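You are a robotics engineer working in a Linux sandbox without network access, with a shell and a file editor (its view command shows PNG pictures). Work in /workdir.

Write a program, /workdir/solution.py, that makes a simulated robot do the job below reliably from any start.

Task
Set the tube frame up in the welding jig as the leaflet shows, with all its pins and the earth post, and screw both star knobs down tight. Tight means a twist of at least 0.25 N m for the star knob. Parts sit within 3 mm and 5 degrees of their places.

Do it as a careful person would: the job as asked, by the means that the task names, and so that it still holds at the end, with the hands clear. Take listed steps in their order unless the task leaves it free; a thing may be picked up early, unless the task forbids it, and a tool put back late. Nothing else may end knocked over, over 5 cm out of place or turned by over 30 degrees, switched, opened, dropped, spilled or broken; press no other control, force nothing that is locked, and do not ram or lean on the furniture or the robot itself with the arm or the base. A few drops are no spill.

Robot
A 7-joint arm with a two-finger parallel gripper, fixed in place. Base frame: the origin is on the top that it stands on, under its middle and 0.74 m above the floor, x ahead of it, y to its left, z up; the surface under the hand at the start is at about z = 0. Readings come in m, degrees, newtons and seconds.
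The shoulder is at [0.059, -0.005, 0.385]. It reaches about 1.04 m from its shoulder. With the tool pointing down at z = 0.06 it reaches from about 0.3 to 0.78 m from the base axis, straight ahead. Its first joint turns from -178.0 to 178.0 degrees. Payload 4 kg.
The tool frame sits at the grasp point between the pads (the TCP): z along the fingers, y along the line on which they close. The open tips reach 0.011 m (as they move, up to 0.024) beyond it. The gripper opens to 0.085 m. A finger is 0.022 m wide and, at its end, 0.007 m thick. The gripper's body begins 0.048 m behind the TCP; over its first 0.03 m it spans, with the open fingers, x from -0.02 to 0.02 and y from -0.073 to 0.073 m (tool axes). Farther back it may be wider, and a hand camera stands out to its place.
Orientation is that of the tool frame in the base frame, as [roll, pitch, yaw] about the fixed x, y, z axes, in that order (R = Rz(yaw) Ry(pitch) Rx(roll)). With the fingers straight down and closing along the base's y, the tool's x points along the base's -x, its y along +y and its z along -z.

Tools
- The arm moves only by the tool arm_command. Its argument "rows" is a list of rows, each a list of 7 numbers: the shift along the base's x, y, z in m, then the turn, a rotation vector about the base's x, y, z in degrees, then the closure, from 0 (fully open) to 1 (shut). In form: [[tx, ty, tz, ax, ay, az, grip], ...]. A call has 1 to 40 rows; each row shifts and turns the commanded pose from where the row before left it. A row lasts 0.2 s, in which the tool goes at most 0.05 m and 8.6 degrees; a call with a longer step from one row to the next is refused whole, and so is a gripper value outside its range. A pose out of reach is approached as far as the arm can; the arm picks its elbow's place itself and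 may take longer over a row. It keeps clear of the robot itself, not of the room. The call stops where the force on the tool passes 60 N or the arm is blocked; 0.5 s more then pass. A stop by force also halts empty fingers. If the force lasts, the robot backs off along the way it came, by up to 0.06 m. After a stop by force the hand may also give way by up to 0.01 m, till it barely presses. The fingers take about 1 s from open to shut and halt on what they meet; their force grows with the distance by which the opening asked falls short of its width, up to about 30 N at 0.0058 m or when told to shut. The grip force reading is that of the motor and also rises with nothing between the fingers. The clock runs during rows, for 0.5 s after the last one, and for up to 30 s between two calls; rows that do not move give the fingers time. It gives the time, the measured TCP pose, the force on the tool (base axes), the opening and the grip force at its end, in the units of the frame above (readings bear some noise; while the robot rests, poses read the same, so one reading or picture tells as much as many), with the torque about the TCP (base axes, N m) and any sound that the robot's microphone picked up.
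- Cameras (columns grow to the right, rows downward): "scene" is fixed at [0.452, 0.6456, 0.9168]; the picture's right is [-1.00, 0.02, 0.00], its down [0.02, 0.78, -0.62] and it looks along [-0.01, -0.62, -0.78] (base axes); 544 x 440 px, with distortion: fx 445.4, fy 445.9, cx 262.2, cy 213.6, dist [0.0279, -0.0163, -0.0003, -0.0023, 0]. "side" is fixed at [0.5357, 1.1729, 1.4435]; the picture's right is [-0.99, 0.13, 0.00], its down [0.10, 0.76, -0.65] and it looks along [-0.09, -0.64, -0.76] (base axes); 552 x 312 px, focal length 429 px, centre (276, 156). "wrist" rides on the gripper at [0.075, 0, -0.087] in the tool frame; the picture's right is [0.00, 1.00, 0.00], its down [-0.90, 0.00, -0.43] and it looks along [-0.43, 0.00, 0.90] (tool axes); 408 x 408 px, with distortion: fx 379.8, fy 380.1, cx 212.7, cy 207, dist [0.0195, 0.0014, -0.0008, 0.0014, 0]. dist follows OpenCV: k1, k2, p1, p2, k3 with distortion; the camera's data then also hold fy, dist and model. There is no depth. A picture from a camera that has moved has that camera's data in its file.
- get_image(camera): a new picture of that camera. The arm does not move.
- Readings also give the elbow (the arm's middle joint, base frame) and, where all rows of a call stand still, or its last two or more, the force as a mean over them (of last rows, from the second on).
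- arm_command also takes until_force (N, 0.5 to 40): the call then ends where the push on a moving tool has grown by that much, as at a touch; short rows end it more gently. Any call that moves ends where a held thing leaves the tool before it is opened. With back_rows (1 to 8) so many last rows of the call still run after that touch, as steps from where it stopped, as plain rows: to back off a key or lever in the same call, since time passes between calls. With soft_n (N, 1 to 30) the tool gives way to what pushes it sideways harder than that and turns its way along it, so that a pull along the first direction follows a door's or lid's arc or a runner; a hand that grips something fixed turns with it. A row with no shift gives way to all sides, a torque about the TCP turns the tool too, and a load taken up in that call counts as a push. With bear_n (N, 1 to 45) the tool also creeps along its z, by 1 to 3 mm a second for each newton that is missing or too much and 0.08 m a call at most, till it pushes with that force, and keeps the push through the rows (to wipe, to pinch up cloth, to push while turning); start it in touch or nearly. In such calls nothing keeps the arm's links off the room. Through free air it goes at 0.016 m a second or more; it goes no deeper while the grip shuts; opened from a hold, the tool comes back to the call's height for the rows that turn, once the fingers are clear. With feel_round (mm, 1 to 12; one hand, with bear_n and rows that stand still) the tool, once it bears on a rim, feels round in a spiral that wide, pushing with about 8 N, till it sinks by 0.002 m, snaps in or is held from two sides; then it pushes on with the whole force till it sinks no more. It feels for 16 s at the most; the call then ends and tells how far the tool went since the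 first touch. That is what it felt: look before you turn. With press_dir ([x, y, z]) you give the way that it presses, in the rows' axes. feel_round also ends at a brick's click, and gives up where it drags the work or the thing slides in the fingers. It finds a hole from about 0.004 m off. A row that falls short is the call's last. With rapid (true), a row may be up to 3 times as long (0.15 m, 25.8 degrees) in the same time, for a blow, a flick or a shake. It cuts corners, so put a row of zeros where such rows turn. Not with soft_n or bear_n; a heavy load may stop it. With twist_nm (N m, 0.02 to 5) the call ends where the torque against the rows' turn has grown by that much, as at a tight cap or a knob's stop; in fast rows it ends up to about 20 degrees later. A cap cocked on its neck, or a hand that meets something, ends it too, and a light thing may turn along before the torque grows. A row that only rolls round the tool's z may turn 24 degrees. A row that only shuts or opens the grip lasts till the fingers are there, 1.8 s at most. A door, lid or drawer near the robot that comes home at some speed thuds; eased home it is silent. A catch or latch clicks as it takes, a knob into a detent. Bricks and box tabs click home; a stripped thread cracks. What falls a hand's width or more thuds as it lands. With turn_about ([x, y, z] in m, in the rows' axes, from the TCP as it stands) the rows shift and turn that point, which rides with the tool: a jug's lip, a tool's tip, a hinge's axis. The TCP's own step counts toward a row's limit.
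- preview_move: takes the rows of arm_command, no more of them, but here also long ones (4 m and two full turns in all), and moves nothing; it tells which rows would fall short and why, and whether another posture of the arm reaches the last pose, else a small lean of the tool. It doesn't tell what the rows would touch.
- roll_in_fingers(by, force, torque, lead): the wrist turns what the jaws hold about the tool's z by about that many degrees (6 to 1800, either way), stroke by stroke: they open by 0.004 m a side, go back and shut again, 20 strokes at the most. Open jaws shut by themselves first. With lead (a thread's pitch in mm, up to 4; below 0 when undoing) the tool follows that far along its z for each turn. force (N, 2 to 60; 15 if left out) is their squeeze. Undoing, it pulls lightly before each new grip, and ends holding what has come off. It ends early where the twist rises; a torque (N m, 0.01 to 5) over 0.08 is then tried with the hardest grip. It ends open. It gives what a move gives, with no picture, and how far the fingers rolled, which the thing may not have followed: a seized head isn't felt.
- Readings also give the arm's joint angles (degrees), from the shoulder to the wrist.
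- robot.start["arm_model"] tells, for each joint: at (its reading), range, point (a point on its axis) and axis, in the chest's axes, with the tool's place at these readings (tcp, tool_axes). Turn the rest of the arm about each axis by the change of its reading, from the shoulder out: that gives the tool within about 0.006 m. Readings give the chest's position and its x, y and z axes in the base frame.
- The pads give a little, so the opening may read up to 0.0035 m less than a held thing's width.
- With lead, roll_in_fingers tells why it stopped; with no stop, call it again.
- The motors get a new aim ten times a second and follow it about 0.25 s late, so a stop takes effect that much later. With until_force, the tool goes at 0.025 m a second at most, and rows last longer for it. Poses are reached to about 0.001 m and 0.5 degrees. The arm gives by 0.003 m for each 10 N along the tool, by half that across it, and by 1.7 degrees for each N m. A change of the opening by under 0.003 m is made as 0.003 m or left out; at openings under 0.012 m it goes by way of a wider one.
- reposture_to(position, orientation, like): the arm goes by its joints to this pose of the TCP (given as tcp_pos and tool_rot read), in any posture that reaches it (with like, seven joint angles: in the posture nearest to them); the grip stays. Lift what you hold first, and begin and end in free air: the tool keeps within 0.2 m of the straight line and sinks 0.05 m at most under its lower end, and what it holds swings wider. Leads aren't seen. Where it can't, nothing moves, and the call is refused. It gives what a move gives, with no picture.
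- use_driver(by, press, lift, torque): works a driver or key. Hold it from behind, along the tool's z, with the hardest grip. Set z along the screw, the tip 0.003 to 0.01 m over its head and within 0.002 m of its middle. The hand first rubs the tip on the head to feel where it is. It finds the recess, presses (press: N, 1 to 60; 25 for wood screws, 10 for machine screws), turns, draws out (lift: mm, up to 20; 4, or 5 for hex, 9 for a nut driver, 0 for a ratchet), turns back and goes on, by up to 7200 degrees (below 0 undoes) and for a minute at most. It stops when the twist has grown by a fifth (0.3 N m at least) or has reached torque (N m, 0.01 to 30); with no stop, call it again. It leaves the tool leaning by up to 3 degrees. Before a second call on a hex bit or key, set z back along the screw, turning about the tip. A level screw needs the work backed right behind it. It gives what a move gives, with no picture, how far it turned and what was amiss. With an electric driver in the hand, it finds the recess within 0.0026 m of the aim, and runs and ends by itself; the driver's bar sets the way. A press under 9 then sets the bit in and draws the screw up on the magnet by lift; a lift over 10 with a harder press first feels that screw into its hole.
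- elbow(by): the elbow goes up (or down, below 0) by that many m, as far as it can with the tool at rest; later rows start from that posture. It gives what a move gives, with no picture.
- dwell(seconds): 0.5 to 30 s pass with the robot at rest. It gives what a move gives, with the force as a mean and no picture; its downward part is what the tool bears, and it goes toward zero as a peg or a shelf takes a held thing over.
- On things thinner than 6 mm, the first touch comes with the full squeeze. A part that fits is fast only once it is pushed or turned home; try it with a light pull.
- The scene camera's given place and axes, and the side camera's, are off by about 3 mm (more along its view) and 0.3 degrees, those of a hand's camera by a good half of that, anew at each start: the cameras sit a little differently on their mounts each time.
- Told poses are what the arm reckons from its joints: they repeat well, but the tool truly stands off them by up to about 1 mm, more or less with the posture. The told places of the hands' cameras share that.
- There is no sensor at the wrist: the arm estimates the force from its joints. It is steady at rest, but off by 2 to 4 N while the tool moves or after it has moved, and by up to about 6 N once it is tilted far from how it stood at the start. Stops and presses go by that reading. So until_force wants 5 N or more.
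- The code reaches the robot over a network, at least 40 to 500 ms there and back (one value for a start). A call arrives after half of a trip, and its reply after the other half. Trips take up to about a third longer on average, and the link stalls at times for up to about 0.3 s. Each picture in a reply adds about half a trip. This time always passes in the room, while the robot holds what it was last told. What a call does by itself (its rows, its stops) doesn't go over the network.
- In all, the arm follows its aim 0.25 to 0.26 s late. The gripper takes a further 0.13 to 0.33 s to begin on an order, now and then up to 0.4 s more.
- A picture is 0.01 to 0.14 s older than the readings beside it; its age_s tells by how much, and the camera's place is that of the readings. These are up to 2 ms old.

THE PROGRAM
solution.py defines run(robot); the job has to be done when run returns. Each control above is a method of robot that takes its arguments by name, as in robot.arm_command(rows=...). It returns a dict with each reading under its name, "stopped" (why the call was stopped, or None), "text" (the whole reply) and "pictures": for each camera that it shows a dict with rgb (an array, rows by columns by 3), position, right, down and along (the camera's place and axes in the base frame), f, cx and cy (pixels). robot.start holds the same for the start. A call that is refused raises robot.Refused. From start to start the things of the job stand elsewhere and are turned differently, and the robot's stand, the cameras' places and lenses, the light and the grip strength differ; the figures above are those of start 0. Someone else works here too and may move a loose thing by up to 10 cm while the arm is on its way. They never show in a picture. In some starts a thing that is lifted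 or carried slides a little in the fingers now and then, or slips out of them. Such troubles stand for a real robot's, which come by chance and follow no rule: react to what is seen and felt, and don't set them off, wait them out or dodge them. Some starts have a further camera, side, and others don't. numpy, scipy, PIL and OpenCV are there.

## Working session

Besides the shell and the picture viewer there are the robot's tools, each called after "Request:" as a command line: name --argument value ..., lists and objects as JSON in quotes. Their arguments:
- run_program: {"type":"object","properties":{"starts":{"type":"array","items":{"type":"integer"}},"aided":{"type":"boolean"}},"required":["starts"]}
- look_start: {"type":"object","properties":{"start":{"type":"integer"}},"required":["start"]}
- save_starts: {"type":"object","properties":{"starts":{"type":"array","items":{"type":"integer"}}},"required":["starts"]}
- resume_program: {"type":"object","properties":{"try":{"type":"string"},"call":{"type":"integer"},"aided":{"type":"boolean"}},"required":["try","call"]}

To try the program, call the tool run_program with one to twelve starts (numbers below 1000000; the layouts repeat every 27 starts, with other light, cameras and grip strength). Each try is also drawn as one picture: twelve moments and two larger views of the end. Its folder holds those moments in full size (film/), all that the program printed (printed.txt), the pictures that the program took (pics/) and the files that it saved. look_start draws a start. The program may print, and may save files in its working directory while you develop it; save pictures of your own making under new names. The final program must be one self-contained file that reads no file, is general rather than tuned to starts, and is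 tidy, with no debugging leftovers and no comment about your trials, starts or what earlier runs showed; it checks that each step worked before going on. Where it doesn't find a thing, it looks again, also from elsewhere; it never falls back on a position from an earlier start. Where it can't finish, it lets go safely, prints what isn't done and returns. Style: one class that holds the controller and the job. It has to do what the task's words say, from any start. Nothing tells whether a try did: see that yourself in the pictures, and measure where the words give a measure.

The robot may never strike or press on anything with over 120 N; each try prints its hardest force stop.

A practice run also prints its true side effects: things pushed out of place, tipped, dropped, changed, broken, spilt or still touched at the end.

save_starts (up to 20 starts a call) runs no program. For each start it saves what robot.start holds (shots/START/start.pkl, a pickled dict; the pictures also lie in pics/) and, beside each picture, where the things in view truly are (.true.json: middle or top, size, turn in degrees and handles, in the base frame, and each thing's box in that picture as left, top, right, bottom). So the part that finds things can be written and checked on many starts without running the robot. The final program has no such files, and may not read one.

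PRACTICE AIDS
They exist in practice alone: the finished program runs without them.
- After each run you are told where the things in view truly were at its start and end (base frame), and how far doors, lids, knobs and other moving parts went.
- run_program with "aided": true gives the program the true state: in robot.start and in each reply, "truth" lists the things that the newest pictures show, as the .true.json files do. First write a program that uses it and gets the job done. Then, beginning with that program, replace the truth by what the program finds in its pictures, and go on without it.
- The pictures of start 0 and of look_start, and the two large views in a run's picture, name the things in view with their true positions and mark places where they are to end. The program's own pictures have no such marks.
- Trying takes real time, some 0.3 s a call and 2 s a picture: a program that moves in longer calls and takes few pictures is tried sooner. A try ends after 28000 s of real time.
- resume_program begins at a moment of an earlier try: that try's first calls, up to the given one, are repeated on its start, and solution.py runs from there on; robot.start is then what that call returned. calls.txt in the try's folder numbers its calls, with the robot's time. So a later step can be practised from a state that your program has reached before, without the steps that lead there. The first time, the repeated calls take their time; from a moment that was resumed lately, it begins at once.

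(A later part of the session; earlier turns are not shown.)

View /workdir/v/m0.png

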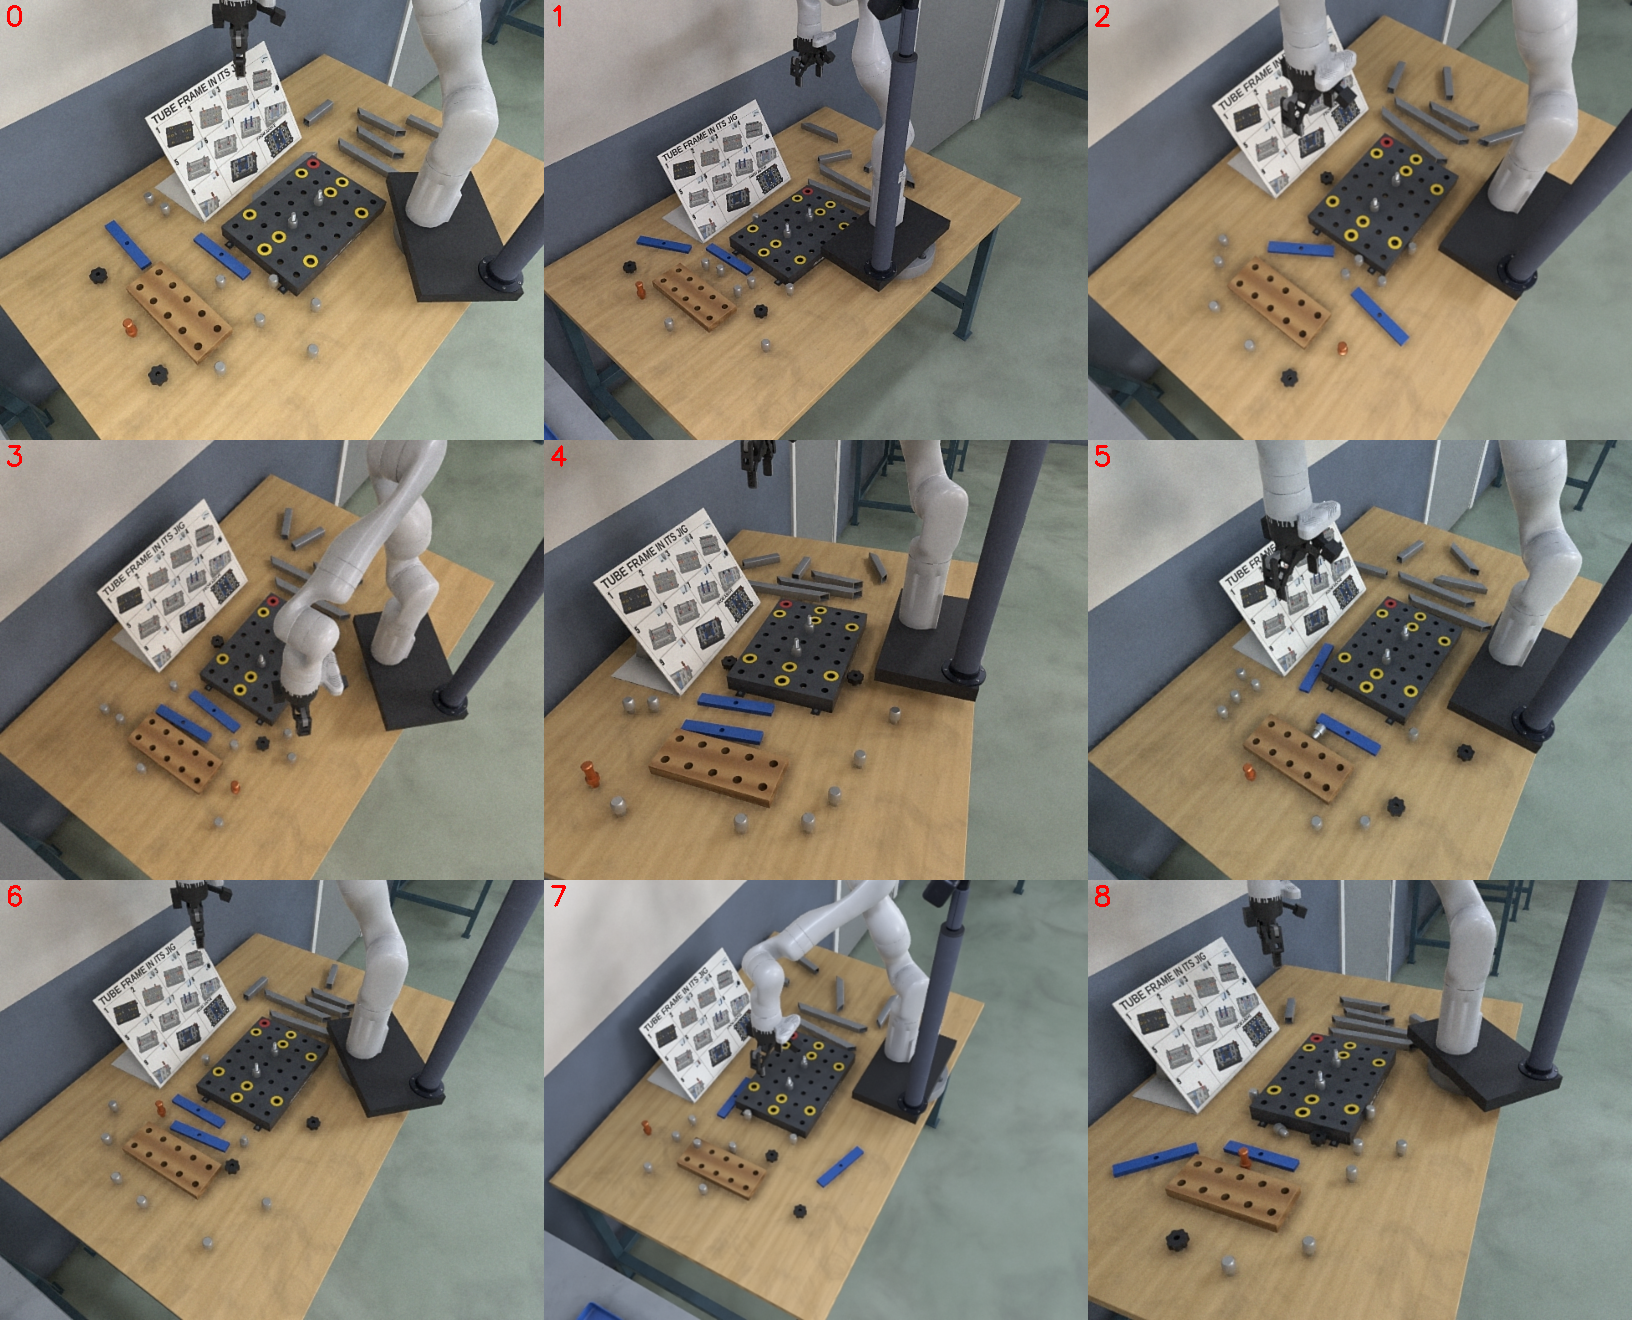

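View /workdir/v/m9.png

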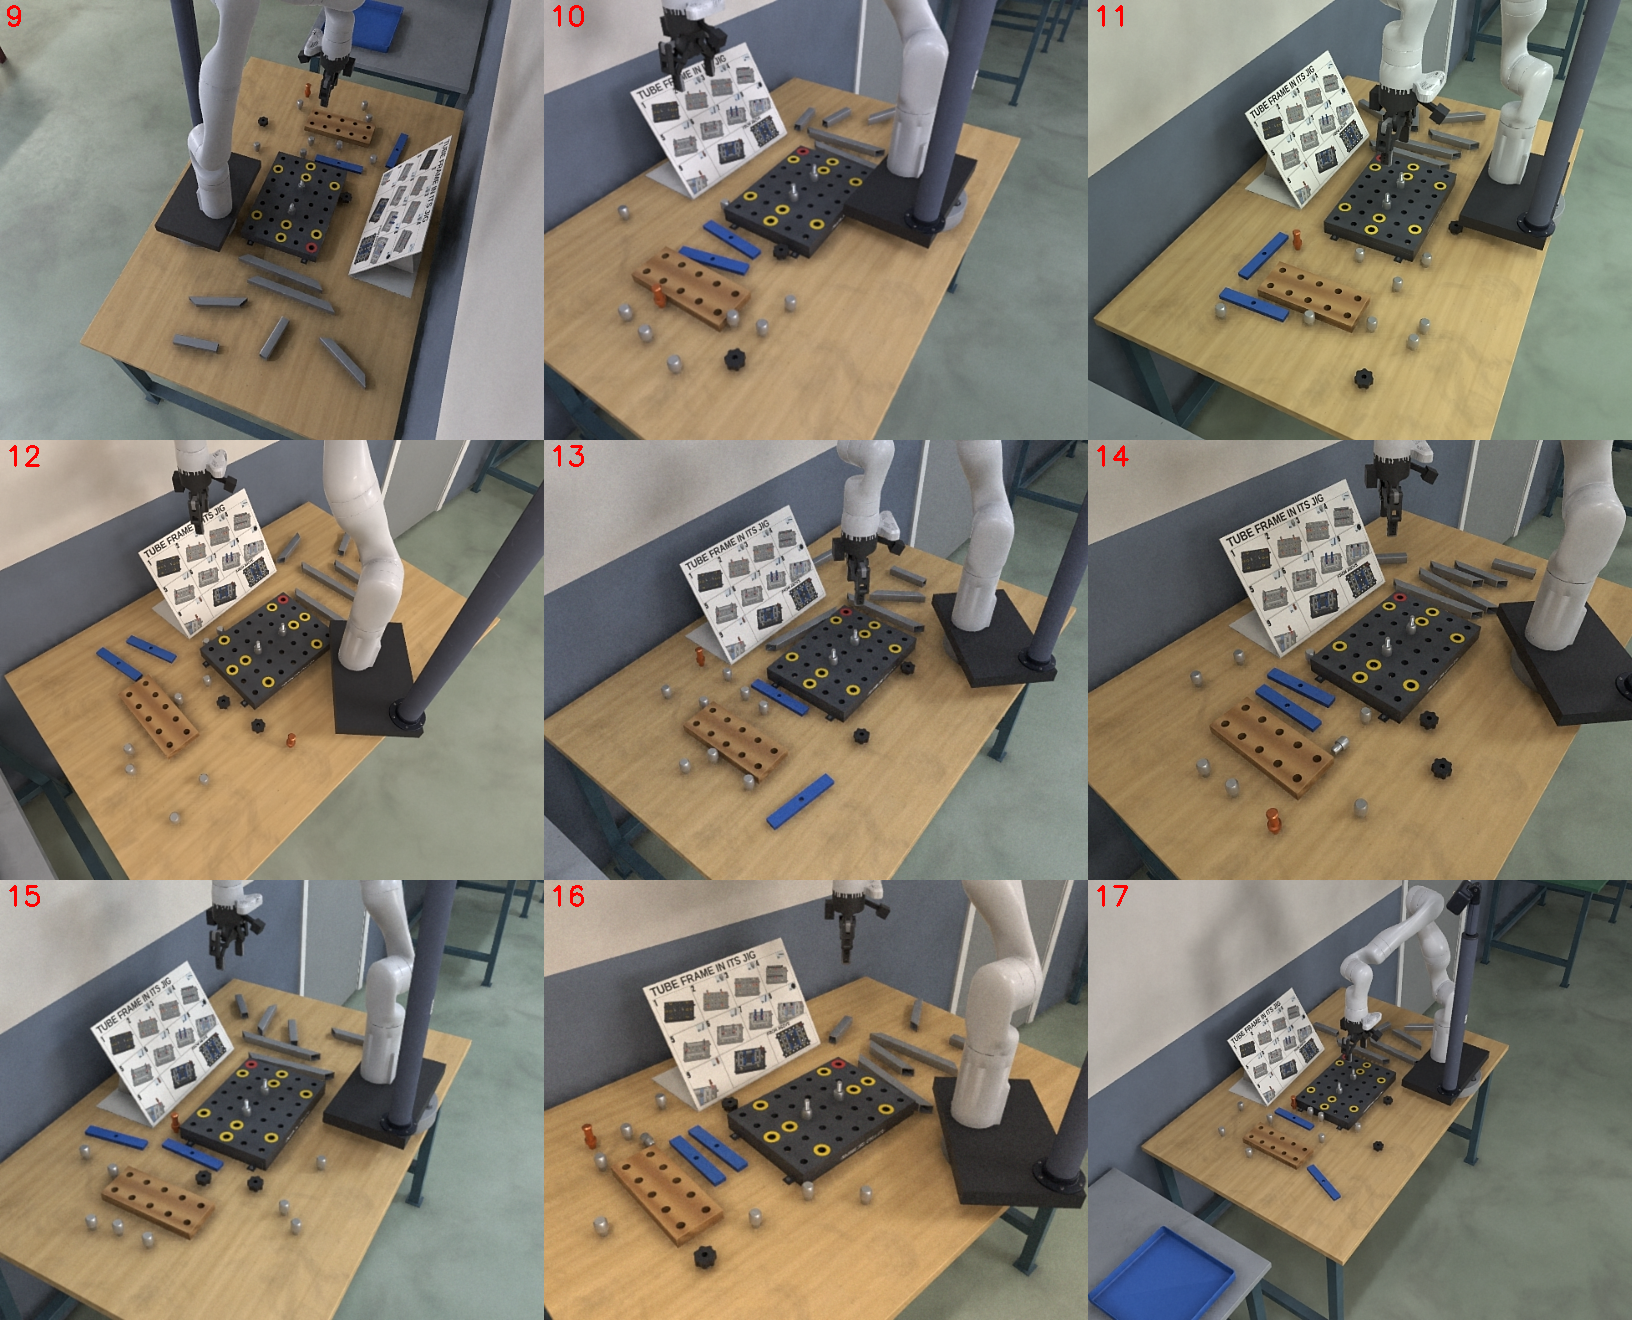

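View /workdir/v/m18.png

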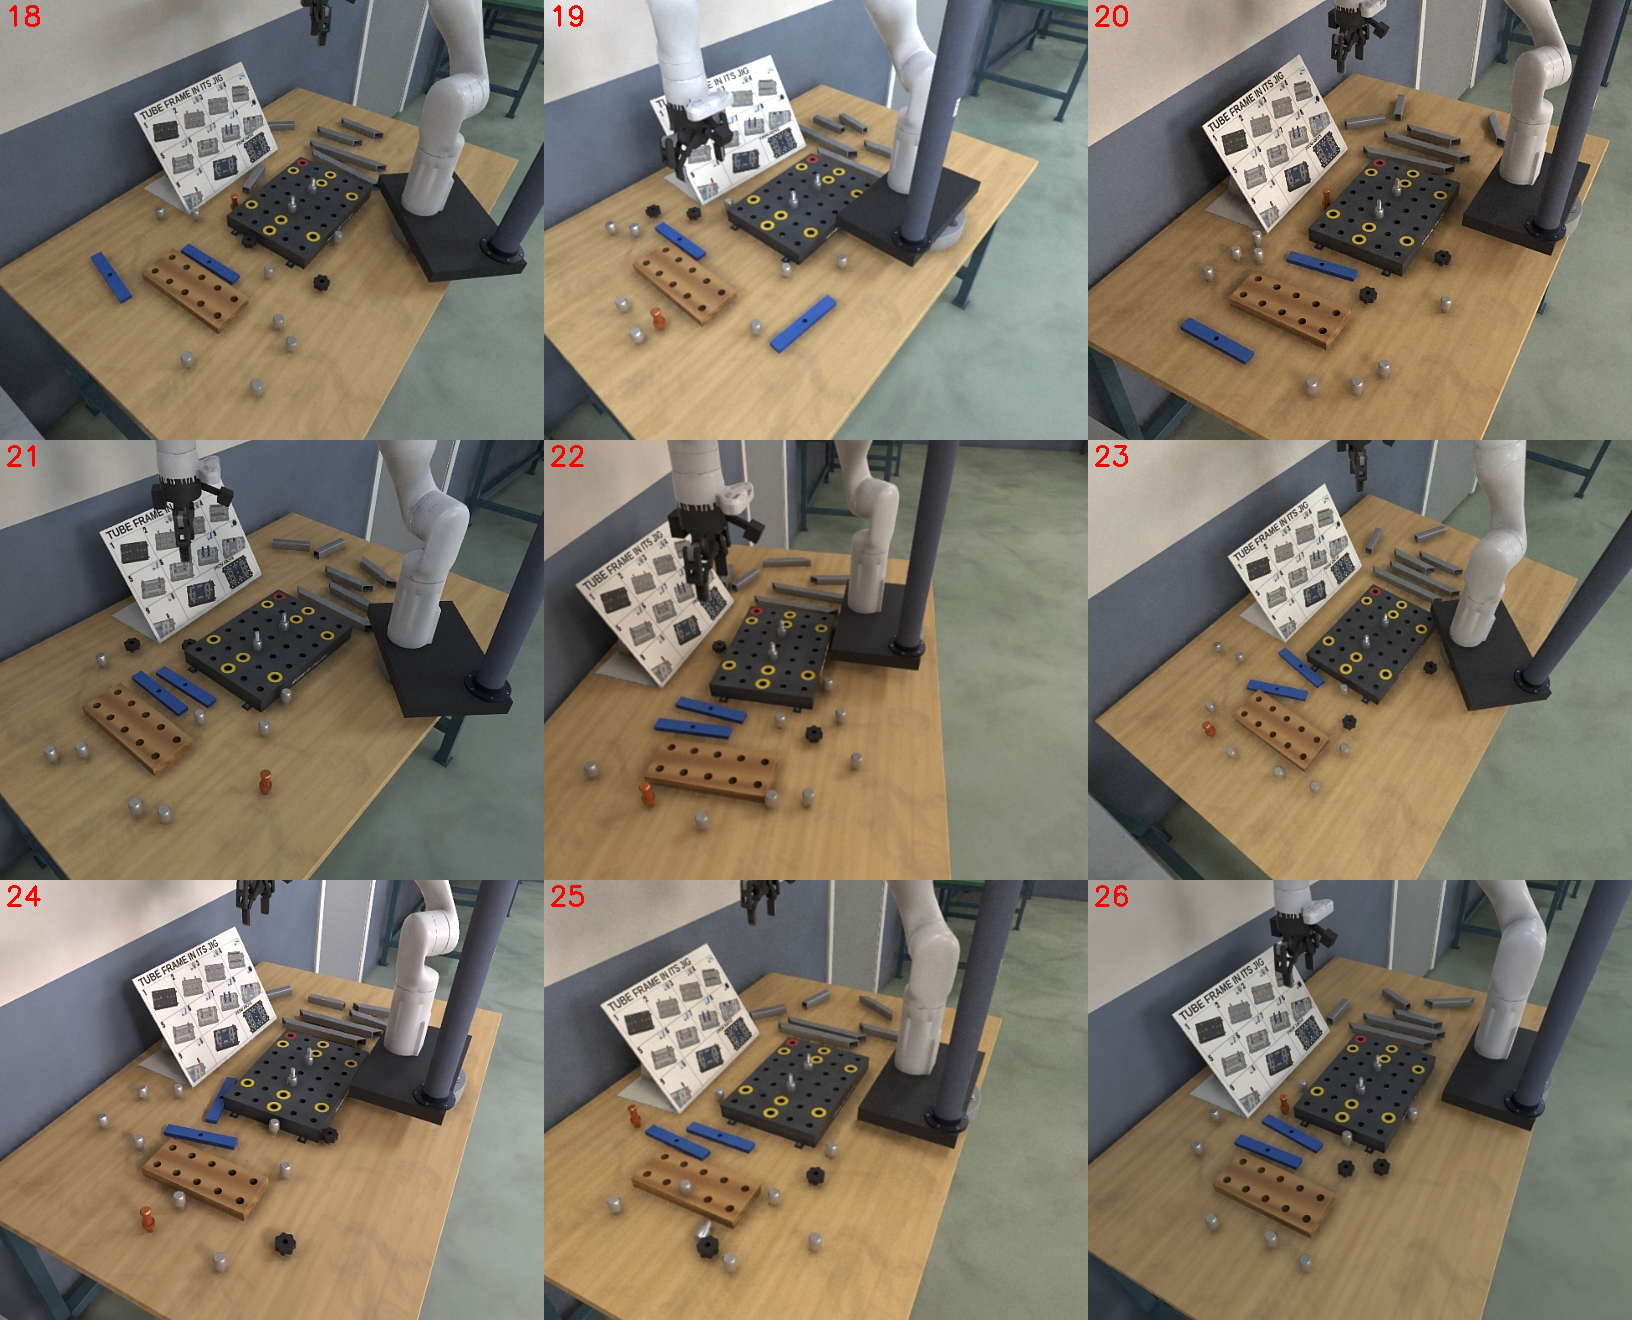

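```bash
cd /workdir; cat > truth.py <<'E'
import json,glob
def truth(s):
    out={}
    for c in ('scene','side','wrist'):
        try: d=json.load(open(f'/workdir/shots/{s}/pics/000_{c}.true.json'))
        except Exception: continue
        for t in d['things']:
            out[(t['name'],tuple(t.get('centre',t.get('top'))))]=t
    return list(out.values())
E
python3 -c "
from truth import *
import collections, math
for s in range(27):
    T=truth(s)
    print(s,dict(collections.Counter(t['name'] for t in T)))
    for t in T:
        if t['tilt']!=0 or t['foot_top_z'][0]>0.001 or set(t)-{'name','centre','size','yaw','tilt','foot_top_z','box'}: print('    ',t)
    r=[math.hypot(*t['centre'][:2]) for t in T]
    print('    r',round(min(r),3),round(max(r),3))
"
```

```text
0 {'short mitred tube': 2, 'long mitred tube': 2, 'cross tube': 2, 'clamp bar': 2, 'stop pin': 8}
    r 0.275 0.777
1 {'short mitred tube': 2, 'long mitred tube': 2, 'cross tube': 2, 'clamp bar': 2, 'stop pin': 8}
    r 0.307 0.714
2 {'short mitred tube': 2, 'long mitred tube': 2, 'cross tube': 2, 'clamp bar': 2, 'stop pin': 8}
    r 0.291 0.791
3 {'short mitred tube': 2, 'long mitred tube': 2, 'cross tube': 2, 'clamp bar': 2, 'stop pin': 8}
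    r 0.345 0.845
4 {'short mitred tube': 2, 'long mitred tube': 2, 'cross tube': 2, 'clamp bar': 2, 'stop pin': 8}
    r 0.267 0.789
5 {'short mitred tube': 2, 'long mitred tube': 2, 'cross tube': 2, 'clamp bar': 2, 'stop pin': 8}
     {'name': 'stop pin', 'centre': [0.358, 0.409, 0.012], 'size': [0.024, 0.024, 0.039], 'yaw': -2.0, 'tilt': 90, 'foot_top_z': [-0.002, 0.026], 'box': [272, 5, 312, 31]}
    r 0.298 0.766
6 {'short mitred tube': 2, 'long mitred tube': 2, 'cross tube': 2, 'clamp bar': 2, 'stop pin': 8}
     {'name': 'stop pin', 'centre': [0.443, 0.188, 0.02], 'size': [0.024, 0.024, 0.039], 'yaw': 87.0, 'tilt': 180, 'foot_top_z': [0.0, 0.039]}
    r 0.268 0.799
7 {'short mitred tube': 2, 'long mitred tube': 2, 'cross tube': 2, 'clamp bar': 2, 'stop pin': 8}
     {'name': 'stop pin', 'centre': [0.46, 0.558, 0.026], 'size': [0.024, 0.024, 0.039], 'yaw': -83.0, 'tilt': 0, 'foot_top_z': [0.006, 0.045], 'box': [344, 238, 370, 263]}
    r 0.306 0.877
8 {'short mitred tube': 2, 'long mitred tube': 2, 'cross tube': 2, 'clamp bar': 2, 'stop pin': 8}
     {'name': 'stop pin', 'centre': [0.53, 0.031, 0.012], 'size': [0.024, 0.024, 0.039], 'yaw': -161.0, 'tilt': 90, 'foot_top_z': [-0.003, 0.027]}
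    r 0.236 0.797
9 {'short mitred tube': 2, 'long mitred tube': 2, 'cross tube': 2, 'clamp bar': 2, 'stop pin': 8}
    r 0.307 0.763
10 {'short mitred tube': 2, 'long mitred tube': 2, 'cross tube': 2, 'clamp bar': 2, 'stop pin': 8}
    r 0.264 0.759
11 {'short mitred tube': 2, 'long mitred tube': 2, 'cross tube': 2, 'clamp bar': 2, 'stop pin': 8}
    r 0.353 0.85
12 {'short mitred tube': 2, 'long mitred tube': 2, 'cross tube': 2, 'clamp bar': 2, 'stop pin': 8}
    r 0.269 0.751
13 {'short mitred tube': 2, 'long mitred tube': 2, 'clamp bar': 2, 'cross tube': 1, 'stop pin': 8, 'copper earth post': 1}
    r 0.305 0.881
14 {'short mitred tube': 2, 'long mitred tube': 2, 'cross tube': 2, 'clamp bar': 2, 'stop pin': 8}
     {'name': 'stop pin', 'centre': [0.533, 0.176, 0.012], 'size': [0.024, 0.024, 0.039], 'yaw': -47.0, 'tilt': 90, 'foot_top_z': [-0.005, 0.028]}
    r 0.355 0.833
15 {'short mitred tube': 2, 'long mitred tube': 2, 'cross tube': 2, 'clamp bar': 2, 'stop pin': 8}
    r 0.315 0.836
16 {'short mitred tube': 2, 'long mitred tube': 2, 'cross tube': 2, 'clamp bar': 2, 'stop pin': 8}
     {'name': 'stop pin', 'centre': [0.742, 0.015, 0.012], 'size': [0.024, 0.024, 0.039], 'yaw': -136.0, 'tilt': 90, 'foot_top_z': [-0.005, 0.028]}
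    r 0.302 0.819
17 {'short mitred tube': 2, 'long mitred tube': 2, 'cross tube': 2, 'clamp bar': 2, 'stop pin': 8}
    r 0.291 0.941
18 {'short mitred tube': 2, 'long mitred tube': 2, 'cross tube': 2, 'clamp bar': 2, 'stop pin': 8}
    r 0.266 0.832
19 {'short mitred tube': 2, 'long mitred tube': 2, 'cross tube': 2, 'clamp bar': 2, 'stop pin': 8}
    r 0.273 0.799
20 {'short mitred tube': 2, 'long mitred tube': 2, 'cross tube': 2, 'clamp bar': 2, 'stop pin': 8}
    r 0.377 0.85
21 {'short mitred tube': 2, 'long mitred tube': 2, 'cross tube': 2, 'clamp bar': 2, 'stop pin': 8}
    r 0.266 0.852
22 {'short mitred tube': 2, 'long mitred tube': 2, 'cross tube': 2, 'clamp bar': 2, 'stop pin': 8}
    r 0.282 0.799
23 {'short mitred tube': 2, 'long mitred tube': 2, 'cross tube': 2, 'clamp bar': 2, 'stop pin': 8}
    r 0.333 0.778
24 {'short mitred tube': 2, 'long mitred tube': 2, 'cross tube': 2, 'clamp bar': 2, 'stop pin': 8}
    r 0.304 0.792
25 {'short mitred tube': 2, 'long mitred tube': 2, 'cross tube': 2, 'clamp bar': 2, 'stop pin': 8}
     {'name': 'stop pin', 'centre': [0.281, 0.567, 0.012], 'size': [0.024, 0.024, 0.039], 'yaw': -174.0, 'tilt': 90, 'foot_top_z': [-0.005, 0.029]}
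     {'name': 'stop pin', 'centre': [0.36, 0.512, 0.026], 'size': [0.024, 0.024, 0.039], 'yaw': 96.0, 'tilt': 0, 'foot_top_z': [0.006, 0.045]}
    r 0.321 0.755
26 {'short mitred tube': 2, 'long mitred tube': 2, 'cross tube': 2, 'clamp bar': 2, 'stop pin': 8}
    r 0.304 0.82
```

Request:
look_start --start 25

```text
time_s: 0.0
tcp_pos: [0.5014, -0.0608, 0.3783]
tool_rot: [180.0, 0.0, 180.0]
ft_force: [0.0, 0.0, 0.0]
ft_torque: [0.0, 0.0, 0.0]
finger_gap: 0.0853
gripper_force: 0.0
joint angles: [26.5, 25.2, 52.0, 88.2, -20.2, 76.5, -152.4]
elbow: [0.2281, 0.0749, 0.7631]
chest position: [0.0, 0.0, 0.3849]
chest axes: [[1.0, 0.0004, 0.0], [-0.0004, 1.0, 0.0], [0.0, 0.0, 1.0]]
pictures: runs/003_start25/pics/000_scene.png, runs/003_start25/pics/000_wrist.png, runs/003_start25/pics/000_side.png
```

View /workdir/runs/003_start25/pics/000_scene.png

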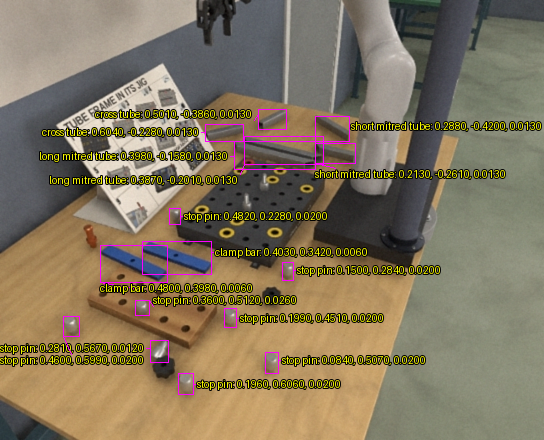

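```bash
cd /workdir; python3 -c "
from truth import *
for t in truth(13): print(t)
for t in truth(17): print(t['name'],t['centre'])
"; ls runs runs/*
```

```text
{'name': 'short mitred tube', 'centre': [0.187, -0.251, 0.013], 'size': [0.174, 0.025, 0.025], 'yaw': 169.0, 'tilt': 0, 'foot_top_z': [0.0, 0.025]}
{'name': 'long mitred tube', 'centre': [0.253, -0.171, 0.013], 'size': [0.274, 0.025, 0.025], 'yaw': -44.0, 'tilt': 0, 'foot_top_z': [0.0, 0.025]}
{'name': 'clamp bar', 'centre': [0.589, 0.133, 0.006], 'size': [0.17, 0.028, 0.012], 'yaw': -44.0, 'tilt': 0, 'foot_top_z': [0.0, 0.012], 'box': [165, 196, 275, 297]}
{'name': 'short mitred tube', 'centre': [0.395, -0.49, 0.013], 'size': [0.174, 0.025, 0.025], 'yaw': -142.0, 'tilt': 0, 'foot_top_z': [0.0, 0.025]}
{'name': 'long mitred tube', 'centre': [0.494, -0.122, 0.013], 'size': [0.274, 0.025, 0.025], 'yaw': 34.0, 'tilt': 0, 'foot_top_z': [0.0, 0.025], 'box': [-1, 166, 73, 261]}
{'name': 'cross tube', 'centre': [0.127, -0.354, 0.013], 'size': [0.124, 0.025, 0.025], 'yaw': -45.0, 'tilt': 0, 'foot_top_z': [0.0, 0.025]}
{'name': 'clamp bar', 'centre': [0.565, 0.442, 0.006], 'size': [0.17, 0.028, 0.012], 'yaw': 35.0, 'tilt': 0, 'foot_top_z': [0.0, 0.012]}
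{'name': 'stop pin', 'centre': [0.777, 0.148, 0.02], 'size': [0.024, 0.024, 0.039], 'yaw': -143.0, 'tilt': 0, 'foot_top_z': [0.0, 0.039], 'box': [219, 353, 236, 381]}
{'name': 'stop pin', 'centre': [0.815, 0.334, 0.02], 'size': [0.024, 0.024, 0.039], 'yaw': 45.0, 'tilt': 0, 'foot_top_z': [0.0, 0.039], 'box': [344, 371, 365, 401]}
{'name': 'stop pin', 'centre': [0.675, 0.394, 0.02], 'size': [0.024, 0.024, 0.039], 'yaw': -179.0, 'tilt': 0, 'foot_top_z': [0.0, 0.039]}
{'name': 'stop pin', 'centre': [0.753, 0.313, 0.02], 'size': [0.024, 0.024, 0.039], 'yaw': 26.0, 'tilt': 0, 'foot_top_z': [0.0, 0.039], 'box': [336, 343, 357, 369]}
{'name': 'stop pin', 'centre': [0.719, 0.051, 0.02], 'size': [0.024, 0.024, 0.039], 'yaw': -84.0, 'tilt': 0, 'foot_top_z': [0.0, 0.039], 'box': [147, 322, 166, 351]}
{'name': 'stop pin', 'centre': [0.675, 0.127, 0.02], 'size': [0.024, 0.024, 0.039], 'yaw': -95.0, 'tilt': 0, 'foot_top_z': [0.0, 0.039], 'box': [203, 297, 221, 325]}
{'name': 'stop pin', 'centre': [0.631, 0.181, 0.02], 'size': [0.024, 0.024, 0.039], 'yaw': -150.0, 'tilt': 0, 'foot_top_z': [0.0, 0.039], 'box': [245, 269, 265, 298]}
{'name': 'stop pin', 'centre': [0.873, 0.096, 0.02], 'size': [0.024, 0.024, 0.039], 'yaw': 50.0, 'tilt': 0, 'foot_top_z': [0.0, 0.039], 'box': [184, 397, 201, 421]}
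{'name': 'copper earth post', 'centre': [0.791, -0.017, 0.031], 'size': [0.024, 0.024, 0.061], 'yaw': 120.0, 'tilt': 0, 'foot_top_z': [0.0, 0.061], 'box': [100, 359, 123, 402]}
short mitred tube [0.269, -0.249, 0.013]
long mitred tube [0.408, 0.056, 0.013]
cross tube [0.425, -0.123, 0.013]
clamp bar [0.398, 0.539, 0.006]
short mitred tube [0.284, -0.134, 0.013]
long mitred tube [0.291, -0.017, 0.013]
cross tube [0.627, 0.005, 0.013]
clamp bar [0.126, 0.732, 0.006]
stop pin [0.36, 0.488, 0.02]
stop pin [0.568, 0.75, 0.02]
stop pin [0.601, 0.608, 0.02]
stop pin [0.415, 0.777, 0.02]
stop pin [0.466, 0.599, 0.02]
stop pin [0.243, 0.577, 0.02]
stop pin [0.163, 0.46, 0.02]
stop pin [0.31, 0.488, 0.02]
runs:
003_start25

runs/003_start25:
pics
```

```bash
cd /workdir; cat > geo.py <<'E'
import numpy as np, cv2, pickle, json
class Cam:
    def __init__(s,p):
        s.p=np.array(p['position'],float); s.R=np.array([p['right'],p['down'],p['along']],float)
        s.K=np.array([[p['f'],0,p['cx']],[0,p.get('fy',p['f']),p['cy']],[0,0,1.]]); s.d=np.array(p.get('dist',[0]*5),float); s.rgb=p.get('rgb')
    def proj(s,P):
        P=np.asarray(P,float).reshape(-1,3); q=(P-s.p)@s.R.T
        return cv2.projectPoints(q,np.zeros(3),np.zeros(3),s.K,s.d)[0].reshape(-1,2)
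    def ray(s,uv):
        n=cv2.undistortPoints(np.asarray(uv,float).reshape(-1,1,2),s.K,s.d).reshape(-1,2)
        return np.c_[n,np.ones(len(n))]@s.R
    def plane(s,uv,z):
        r=s.ray(uv); return s.p+r*((z-s.p[2])/r[:,2])[:,None]
def start(s): return pickle.load(open(f'/workdir/shots/{s}/start.pkl','rb'))
def load(path):
    p=json.load(open(path[:-4]+'.json')); p['rgb']=cv2.imread(path)[...,::-1].copy(); return Cam(p)
E
python3 -c "
from geo import *
c=Cam(start(0)['pictures']['scene'])
print('leaflet',c.plane([[205,221],[301,138]],0))
rings=np.array([[940,490],[904,519],[1027,546],[991,577],[1084,637],[749,643],[836,710],[793,748],[931,783]])/3-1/3
for z in (0.03,0.04): print(z,np.round(c.plane(rings,z),3))
print('knobs',c.plane(np.array([[295,825],[474,1122],[385,968]])/3,0.02))
print('rack',c.plane(np.array([[477,816],[652,986],[594,1038],[419,861]])/3,0.02))
"
```

```text
leaflet [[ 0.58669282 -0.06378179  0.        ]
 [ 0.31398065 -0.37692269  0.        ]]
0.03 [[ 0.293 -0.24   0.03 ]
 [ 0.329 -0.203  0.03 ]
 [ 0.221 -0.167  0.03 ]
 [ 0.257 -0.131  0.03 ]
 [ 0.186 -0.062  0.03 ]
 [ 0.471 -0.061  0.03 ]
 [ 0.4    0.01   0.03 ]
 [ 0.436  0.047  0.03 ]
 [ 0.329  0.082  0.03 ]]
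0.04 [[ 0.294 -0.23   0.04 ]
 [ 0.33  -0.194  0.04 ]
 [ 0.223 -0.158  0.04 ]
 [ 0.259 -0.122  0.04 ]
 [ 0.189 -0.054  0.04 ]
 [ 0.471 -0.053  0.04 ]
 [ 0.401  0.017  0.04 ]
 [ 0.436  0.054  0.04 ]
 [ 0.33   0.088  0.04 ]]
knobs [[0.81959323 0.10434219 0.02      ]
 [0.65330021 0.33488278 0.02      ]
 [0.73082209 0.22397836 0.02      ]]
rack [[0.68129821 0.09938458 0.02      ]
 [0.53966512 0.24201398 0.02      ]
 [0.57801487 0.27919885 0.02      ]
 [0.71996869 0.13788484 0.02      ]]
```

```bash
cd /workdir; cat > devlib.py <<'E'
import numpy as np, math
from scipy.spatial.transform import Rotation as Rot
CAMP=np.array([0.075,0,-0.087]); CAMR=np.array([[0,1,0],[-0.9023,0,-0.431],[-0.431,0,0.9023]])
def down(yaw):
    return Rot.from_euler('xyz',[180,0,180+yaw],degrees=True).as_matrix()
class Dev:
    def __init__(s,robot):
        s.r=robot; s.last=robot.start; s.g=0.0; s.sync()
    def sync(s):
        s.p=np.array(s.last['tcp_pos'],float); s.R=Rot.from_euler('xyz',s.last['tool_rot'],degrees=True).as_matrix()
    def rows(s,p,R,step=0.045,ang=8.0,g=None):
        g=s.g if g is None else g
        d=np.asarray(p)-s.p; w=Rot.from_matrix(R@s.R.T).as_rotvec(degrees=True)
        n=max(1,math.ceil(np.linalg.norm(d)/step),math.ceil(np.linalg.norm(w)/ang))
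        return [[*(d/n),*(w/n),g]]*n
    def cmd(s,rows,**k):
        rows=[[float(x) for x in r] for r in rows]
        s.last=s.r.arm_command(rows=rows,**k); s.g=rows[-1][6]
        return s.last
    def go(s,p,R=None,step=0.045,ang=8.0,g=None,**k):
        R=s.R if R is None else R
        rows=s.rows(p,R,step,ang,g)
        for i in range(0,len(rows),40): s.cmd(rows[i:i+40],**k)
        o=s.last
        Rm=Rot.from_euler('xyz',o['tool_rot'],degrees=True).as_matrix()
        e=np.array(o['tcp_pos'])-p
        print('go',np.round(p,4),'err mm',np.round(e*1000,1),'deg',np.round(Rot.from_matrix(Rm@R.T).as_rotvec(degrees=True),1),'F',o['ft_force'],'gap',o['finger_gap'],'t',o['time_s'],o['stopped'],o['joint angles'])
        if o['stopped'] or np.linalg.norm(e)>0.005: s.sync()
        else: s.p=np.array(p,float); s.R=R
        return o
    def grip(s,g):
        o=s.cmd([[0,0,0,0,0,0,g]]); print('grip',g,o['finger_gap'],o['gripper_force'],o['time_s'],o['stopped']); return o
    def campose(s,target,dist,az,el):
        """camera looks at target from dist, heading az, el degrees from straight down"""
        a,e=math.radians(az),math.radians(el)
        al=np.array([math.sin(e)*math.cos(a),math.sin(e)*math.sin(a),-math.cos(e)])
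        rt=np.array([-math.sin(a),math.cos(a),0]); dn=np.cross(al,rt)
        R=np.array([rt,dn,al]).T@CAMR
        return np.asarray(target)-al*dist-R@CAMP,R
    def pic(s,c='wrist'):
        return s.r.get_image(camera=c)['pictures'][c]
E
cat > solution.py <<'E'
import sys,os
sys.path.insert(0,'/workdir')
from devlib import *
def run(robot):
    print(os.getcwd(), os.listdir('.'))
    d=Dev(robot)
    o=d.go([0.36,-0.12,0.35])
    print(o['text']); print(o.keys(), o['pictures'].keys())
    u=np.array([0.657,0.754,0]); n=np.array([-0.754,0.657,0])
    c=np.array([0.45,-0.22,0])
    az=-41
    for (a,h,dist) in [(0,0.14,0.33),(0.11,0.19,0.19),(0,0.19,0.19),(-0.13,0.19,0.19),(-0.13,0.10,0.17),(0,0.1,0.17),(0.11,0.1,0.17)]:
        t=c+u*a-n*h*0.5+np.array([0,0,h*0.87])
        p,R=d.campose(t,dist,az,55)
        d.go(p,R); d.pic()
    d.go([0.3,-0.1,0.3],down(0))
    p,R=d.campose([0.33,-0.06,0.04],0.42,-45,0)
    d.go(p,R); o=robot.get_image(camera='wrist'); print(o['text'],o.keys())
    d.pic('scene')
    print(robot.preview_move(rows=[[0.5,0,-0.2,0,0,0,0]])['text'])
E
```

```text
(no output)
```

Request:
run_program --starts '[0]'

```text
start 0: the program ran to its end; ended at 21 s after 20 calls; force stops 0; side effects: none; picture: runs/004_start0/film.png
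truly, at the start (base frame, m): short mitred tube middle [0.094, -0.335, 0.013], turned -47.0 degrees; long mitred tube middle [0.381, -0.2, 0.013], turned -134.0 degrees; cross tube middle [-0.068, -0.402, 0.013], turned 139.0 degrees; clamp bar middle [0.544, 0.05, 0.006], turned -43.0 degrees; short mitred tube middle [0.072, -0.426, 0.013], turned -41.0 degrees; long mitred tube middle [0.119, -0.248, 0.013], turned -44.0 degrees; cross tube middle [0.255, -0.479, 0.013], turned 47.0 degrees; clamp bar middle [0.777, 0.012, 0.006], turned 131.0 degrees; stop pin middle [0.421, 0.134, 0.02], turned 75.0 degrees; stop pin middle [0.453, 0.229, 0.02], turned 43.0 degrees; stop pin middle [0.533, 0.331, 0.02], turned -121.0 degrees; stop pin middle [0.692, -0.085, 0.02], turned 52.0 degrees; stop pin middle [0.739, -0.122, 0.02], turned 40.0 degrees; stop pin middle [0.541, 0.132, 0.02], turned -27.0 degrees; stop pin middle [0.329, 0.196, 0.02], turned 142.0 degrees; stop pin middle [0.346, 0.3, 0.02], turned 56.0 degrees
truly, at the end (base frame, m): short mitred tube middle [0.094, -0.335, 0.013], turned -47.0 degrees; long mitred tube middle [0.381, -0.2, 0.013], turned -134.0 degrees; cross tube middle [-0.068, -0.402, 0.013], turned 139.0 degrees; clamp bar middle [0.544, 0.05, 0.006], turned -43.0 degrees; short mitred tube middle [0.072, -0.426, 0.013], turned -41.0 degrees; long mitred tube middle [0.119, -0.248, 0.013], turned -44.0 degrees; cross tube middle [0.255, -0.479, 0.013], turned 47.0 degrees; clamp bar middle [0.777, 0.012, 0.006], turned 131.0 degrees; stop pin middle [0.421, 0.134, 0.02], turned 75.0 degrees; stop pin middle [0.453, 0.229, 0.02], turned 43.0 degrees; stop pin middle [0.533, 0.331, 0.02], turned -121.0 degrees; stop pin middle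 [0.692, -0.085, 0.02], turned 52.0 degrees; stop pin middle [0.739, -0.122, 0.02], turned 40.0 degrees; stop pin middle [0.541, 0.132, 0.02], turned -27.0 degrees; stop pin middle [0.329, 0.196, 0.02], turned 142.0 degrees; stop pin middle [0.346, 0.3, 0.02], turned 56.0 degrees
']
go [ 0.36 -0.12  0.35] err mm [-0.1  0.2 -0.3] deg [-0.1 -0.1  0.1] F [0.9, 1.2, -0.1] gap 0.0852 t 1.5 None [0.8, 5.6, 25.1, 112.1, -2.6, 62.7, -154.5]
time_s: 1.5
tcp_pos: [0.3599, -0.1198, 0.3497]
tool_rot: [-179.9, 0.1, -179.9]
ft_force: [0.9, 1.2, -0.1]
ft_torque: [-0.03, -0.03, -0.03]
finger_gap: 0.0852
gripper_force: 0.1
joint angles: [0.8, 5.6, 25.1, 112.1, -2.6, 62.7, -154.5]
elbow: [0.104, -0.0051, 0.803]
joints allow a turn about the tool's z of: [20.0, -330.0]
chest position: [0.0001, -0.0, 0.3848]
chest axes: [[1.0, 0.0, 0.0], [0.0, 1.0, 0.0], [0.0, 0.0, 1.0]]
dict_keys(['stopped', 'text', 'time_s', 'tcp_pos', 'tool_rot', 'ft_force', 'ft_torque', 'finger_gap', 'gripper_force', 'joint angles', 'elbow', "joints allow a turn about the tool's z of", 'chest position', 'chest axes', 'pictures']) dict_keys([])
go [ 0.3803 -0.1596  0.2722] err mm [-0.6  0.2  0.8] deg [-0.   0.2 -0.1] F [0.7, 1.6, -1.2] gap 0.0852 t 5.9 None [55.4, 19.0, 90.0, 142.5, -60.8, 15.2, -135.0]
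go [ 0.558  -0.1683  0.2354] err mm [ 0.1 -0.1 -0.4] deg [-0.1  0.3 -0. ] F [-2.0, 3.1, -0.6] gap 0.0852 t 7.7 None [33.7, 44.8, 68.5, 115.8, -70.0, 30.7, -145.8]
go [ 0.4857 -0.2512  0.2354] err mm [-0.7  0.2  0.1] deg [0.1 0.1 0.2] F [-0.8, 2.7, -0.8] gap 0.0852 t 9.0 None [17.7, 36.6, 63.3, 123.9, -81.9, 27.6, -116.7]
go [ 0.4003 -0.3492  0.2354] err mm [-0.4  0.4  0.3] deg [0.1 0.1 0.1] F [1.0, 2.0, -1.1] gap 0.0852 t 10.3 None [-3.5, 35.6, 63.6, 125.6, -87.8, 37.3, -91.7]
go [ 0.3788 -0.3304  0.1457] err mm [-0.8 -0.4  0.2] deg [ 0.  -0.1  0. ] F [-0.5, 1.2, 0.4] gap 0.0852 t 11.6 None [-8.8, 50.2, 58.7, 134.5, -116.4, 47.8, -66.0]
go [ 0.4642 -0.2324  0.1457] err mm [ 0.1 -0.5  0. ] deg [ 0.  -0.1 -0.1] F [-1.6, 0.8, -1.1] gap 0.0852 t 13.6 None [11.7, 47.5, 52.8, 132.4, -123.0, 31.3, -80.9]
go [ 0.5364 -0.1495  0.1457] err mm [-0.3  0.6  0.8] deg [-0. -0.  0.] F [-1.2, -0.2, -0.7] gap 0.0852 t 14.9 None [20.2, 44.4, 40.1, 123.6, -121.1, 11.4, -96.9]
go [ 0.3 -0.1  0.3] err mm [0.5 0.  0. ] deg [0.1 0.1 0.1] F [-0.3, -0.4, -1.3] gap 0.0852 t 19.1 None [-93.2, 22.8, -88.8, 125.0, -152.9, -57.7, -10.7]
go [ 0.3513 -0.0813  0.3492] err mm [-0.2  0.9 -0.6] deg [ 0.1 -0.  -0.1] F [-0.3, 1.1, -1.5] gap 0.0852 t 21.0 None [-63.1, 32.7, -59.6, 96.8, -169.1, -85.7, -44.9]
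taken dict_keys(['stopped', 'text', 'taken', 'pictures'])
would fall short: row 1 (row 1: joint 6 at its end (1 is at the shoulder); short by 0.196 m and 0.0 degrees; no clear posture reaches the last pose from here)
```

```bash
cd /workdir; ls -R runs/004_start0; cat runs/004_start0/printed.txt | head -3; cat runs/004_start0/calls.txt | cut -c1-200; cat > mont.py <<'E'
import sys,cv2,numpy as np
def mont(files,out,cols=3,sc=1.3,rot=False):
    ims=[]
    for f in files:
        a=cv2.imread(f) if isinstance(f,str) else f
        if rot: a=a[::-1,::-1]
        a=cv2.resize(a,None,fx=sc,fy=sc,interpolation=cv2.INTER_CUBIC)
        if isinstance(f,str): cv2.putText(a,f.split('/')[-1][:-4],(3,14),0,0.45,(0,0,255),1)
        ims.append(a)
    H=max(a.shape[0] for a in ims);W=max(a.shape[1] for a in ims)
    ims=[cv2.copyMakeBorder(a,0,H-a.shape[0],0,W-a.shape[1],0) for a in ims]
    while len(ims)%cols: ims.append(np.zeros_like(ims[0]))
    cv2.imwrite(out,np.vstack([np.hstack(ims[i:i+cols]) for i in range(0,len(ims),cols)]))
if __name__=='__main__':
    mont(sys.argv[5:],sys.argv[1],int(sys.argv[2]),float(sys.argv[3]),sys.argv[4]=='r')
E
python3 mont.py v/a.png 3 1.5 r $(ls runs/004_start0/pics/*wrist.png | sed -n 3,8p)
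```

```text
runs/004_start0:
calls.txt
film
film.png
pics
printed.txt
solution.py

runs/004_start0/film:
00_0s.png
01_0s.png
02_6s.png
03_6s.png
04_12s.png
05_12s.png
06_19s.png
07_19s.png
08_21s.png
09_21s.png
10_21s.png
11_21s.png

runs/004_start0/pics:
000_scene.json
000_scene.png
000_side.json
000_side.png
000_wrist.json
000_wrist.png
004_wrist.json
004_wrist.png
006_wrist.json
006_wrist.png
008_wrist.json
008_wrist.png
010_wrist.json
010_wrist.png
013_wrist.json
013_wrist.png
015_wrist.json
015_wrist.png
017_wrist.json
017_wrist.png
021_wrist.json
021_wrist.png
022_scene.json
022_scene.png
/workdir/runs/004_start0 ['.link', 'solution.py', 'printed.txt', 'pics']
go [ 0.36 -0.12  0.35] err mm [-0.1  0.2 -0.3] deg [-0.1 -0.1  0.1] F [0.9, 1.2, -0.1] gap 0.0852 t 1.5 None [0.8, 5.6, 25.1, 112.1, -2.6, 62.7, -154.5]
time_s: 1.5
1 1.5 s arm_command
2 5.9 s arm_command
3 6.0 s get_image
4 7.7 s arm_command
5 7.8 s get_image
6 9.0 s arm_command
7 9.1 s get_image
8 10.3 s arm_command
9 10.4 s get_image
10 11.6 s arm_command
11 11.7 s get_image
12 13.6 s arm_command
13 13.7 s get_image
14 14.9 s arm_command
15 15.0 s get_image
16 19.1 s arm_command
17 21.0 s arm_command
18 21.1 s get_image
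19 21.2 s get_image
20 21.4 s preview_move
```

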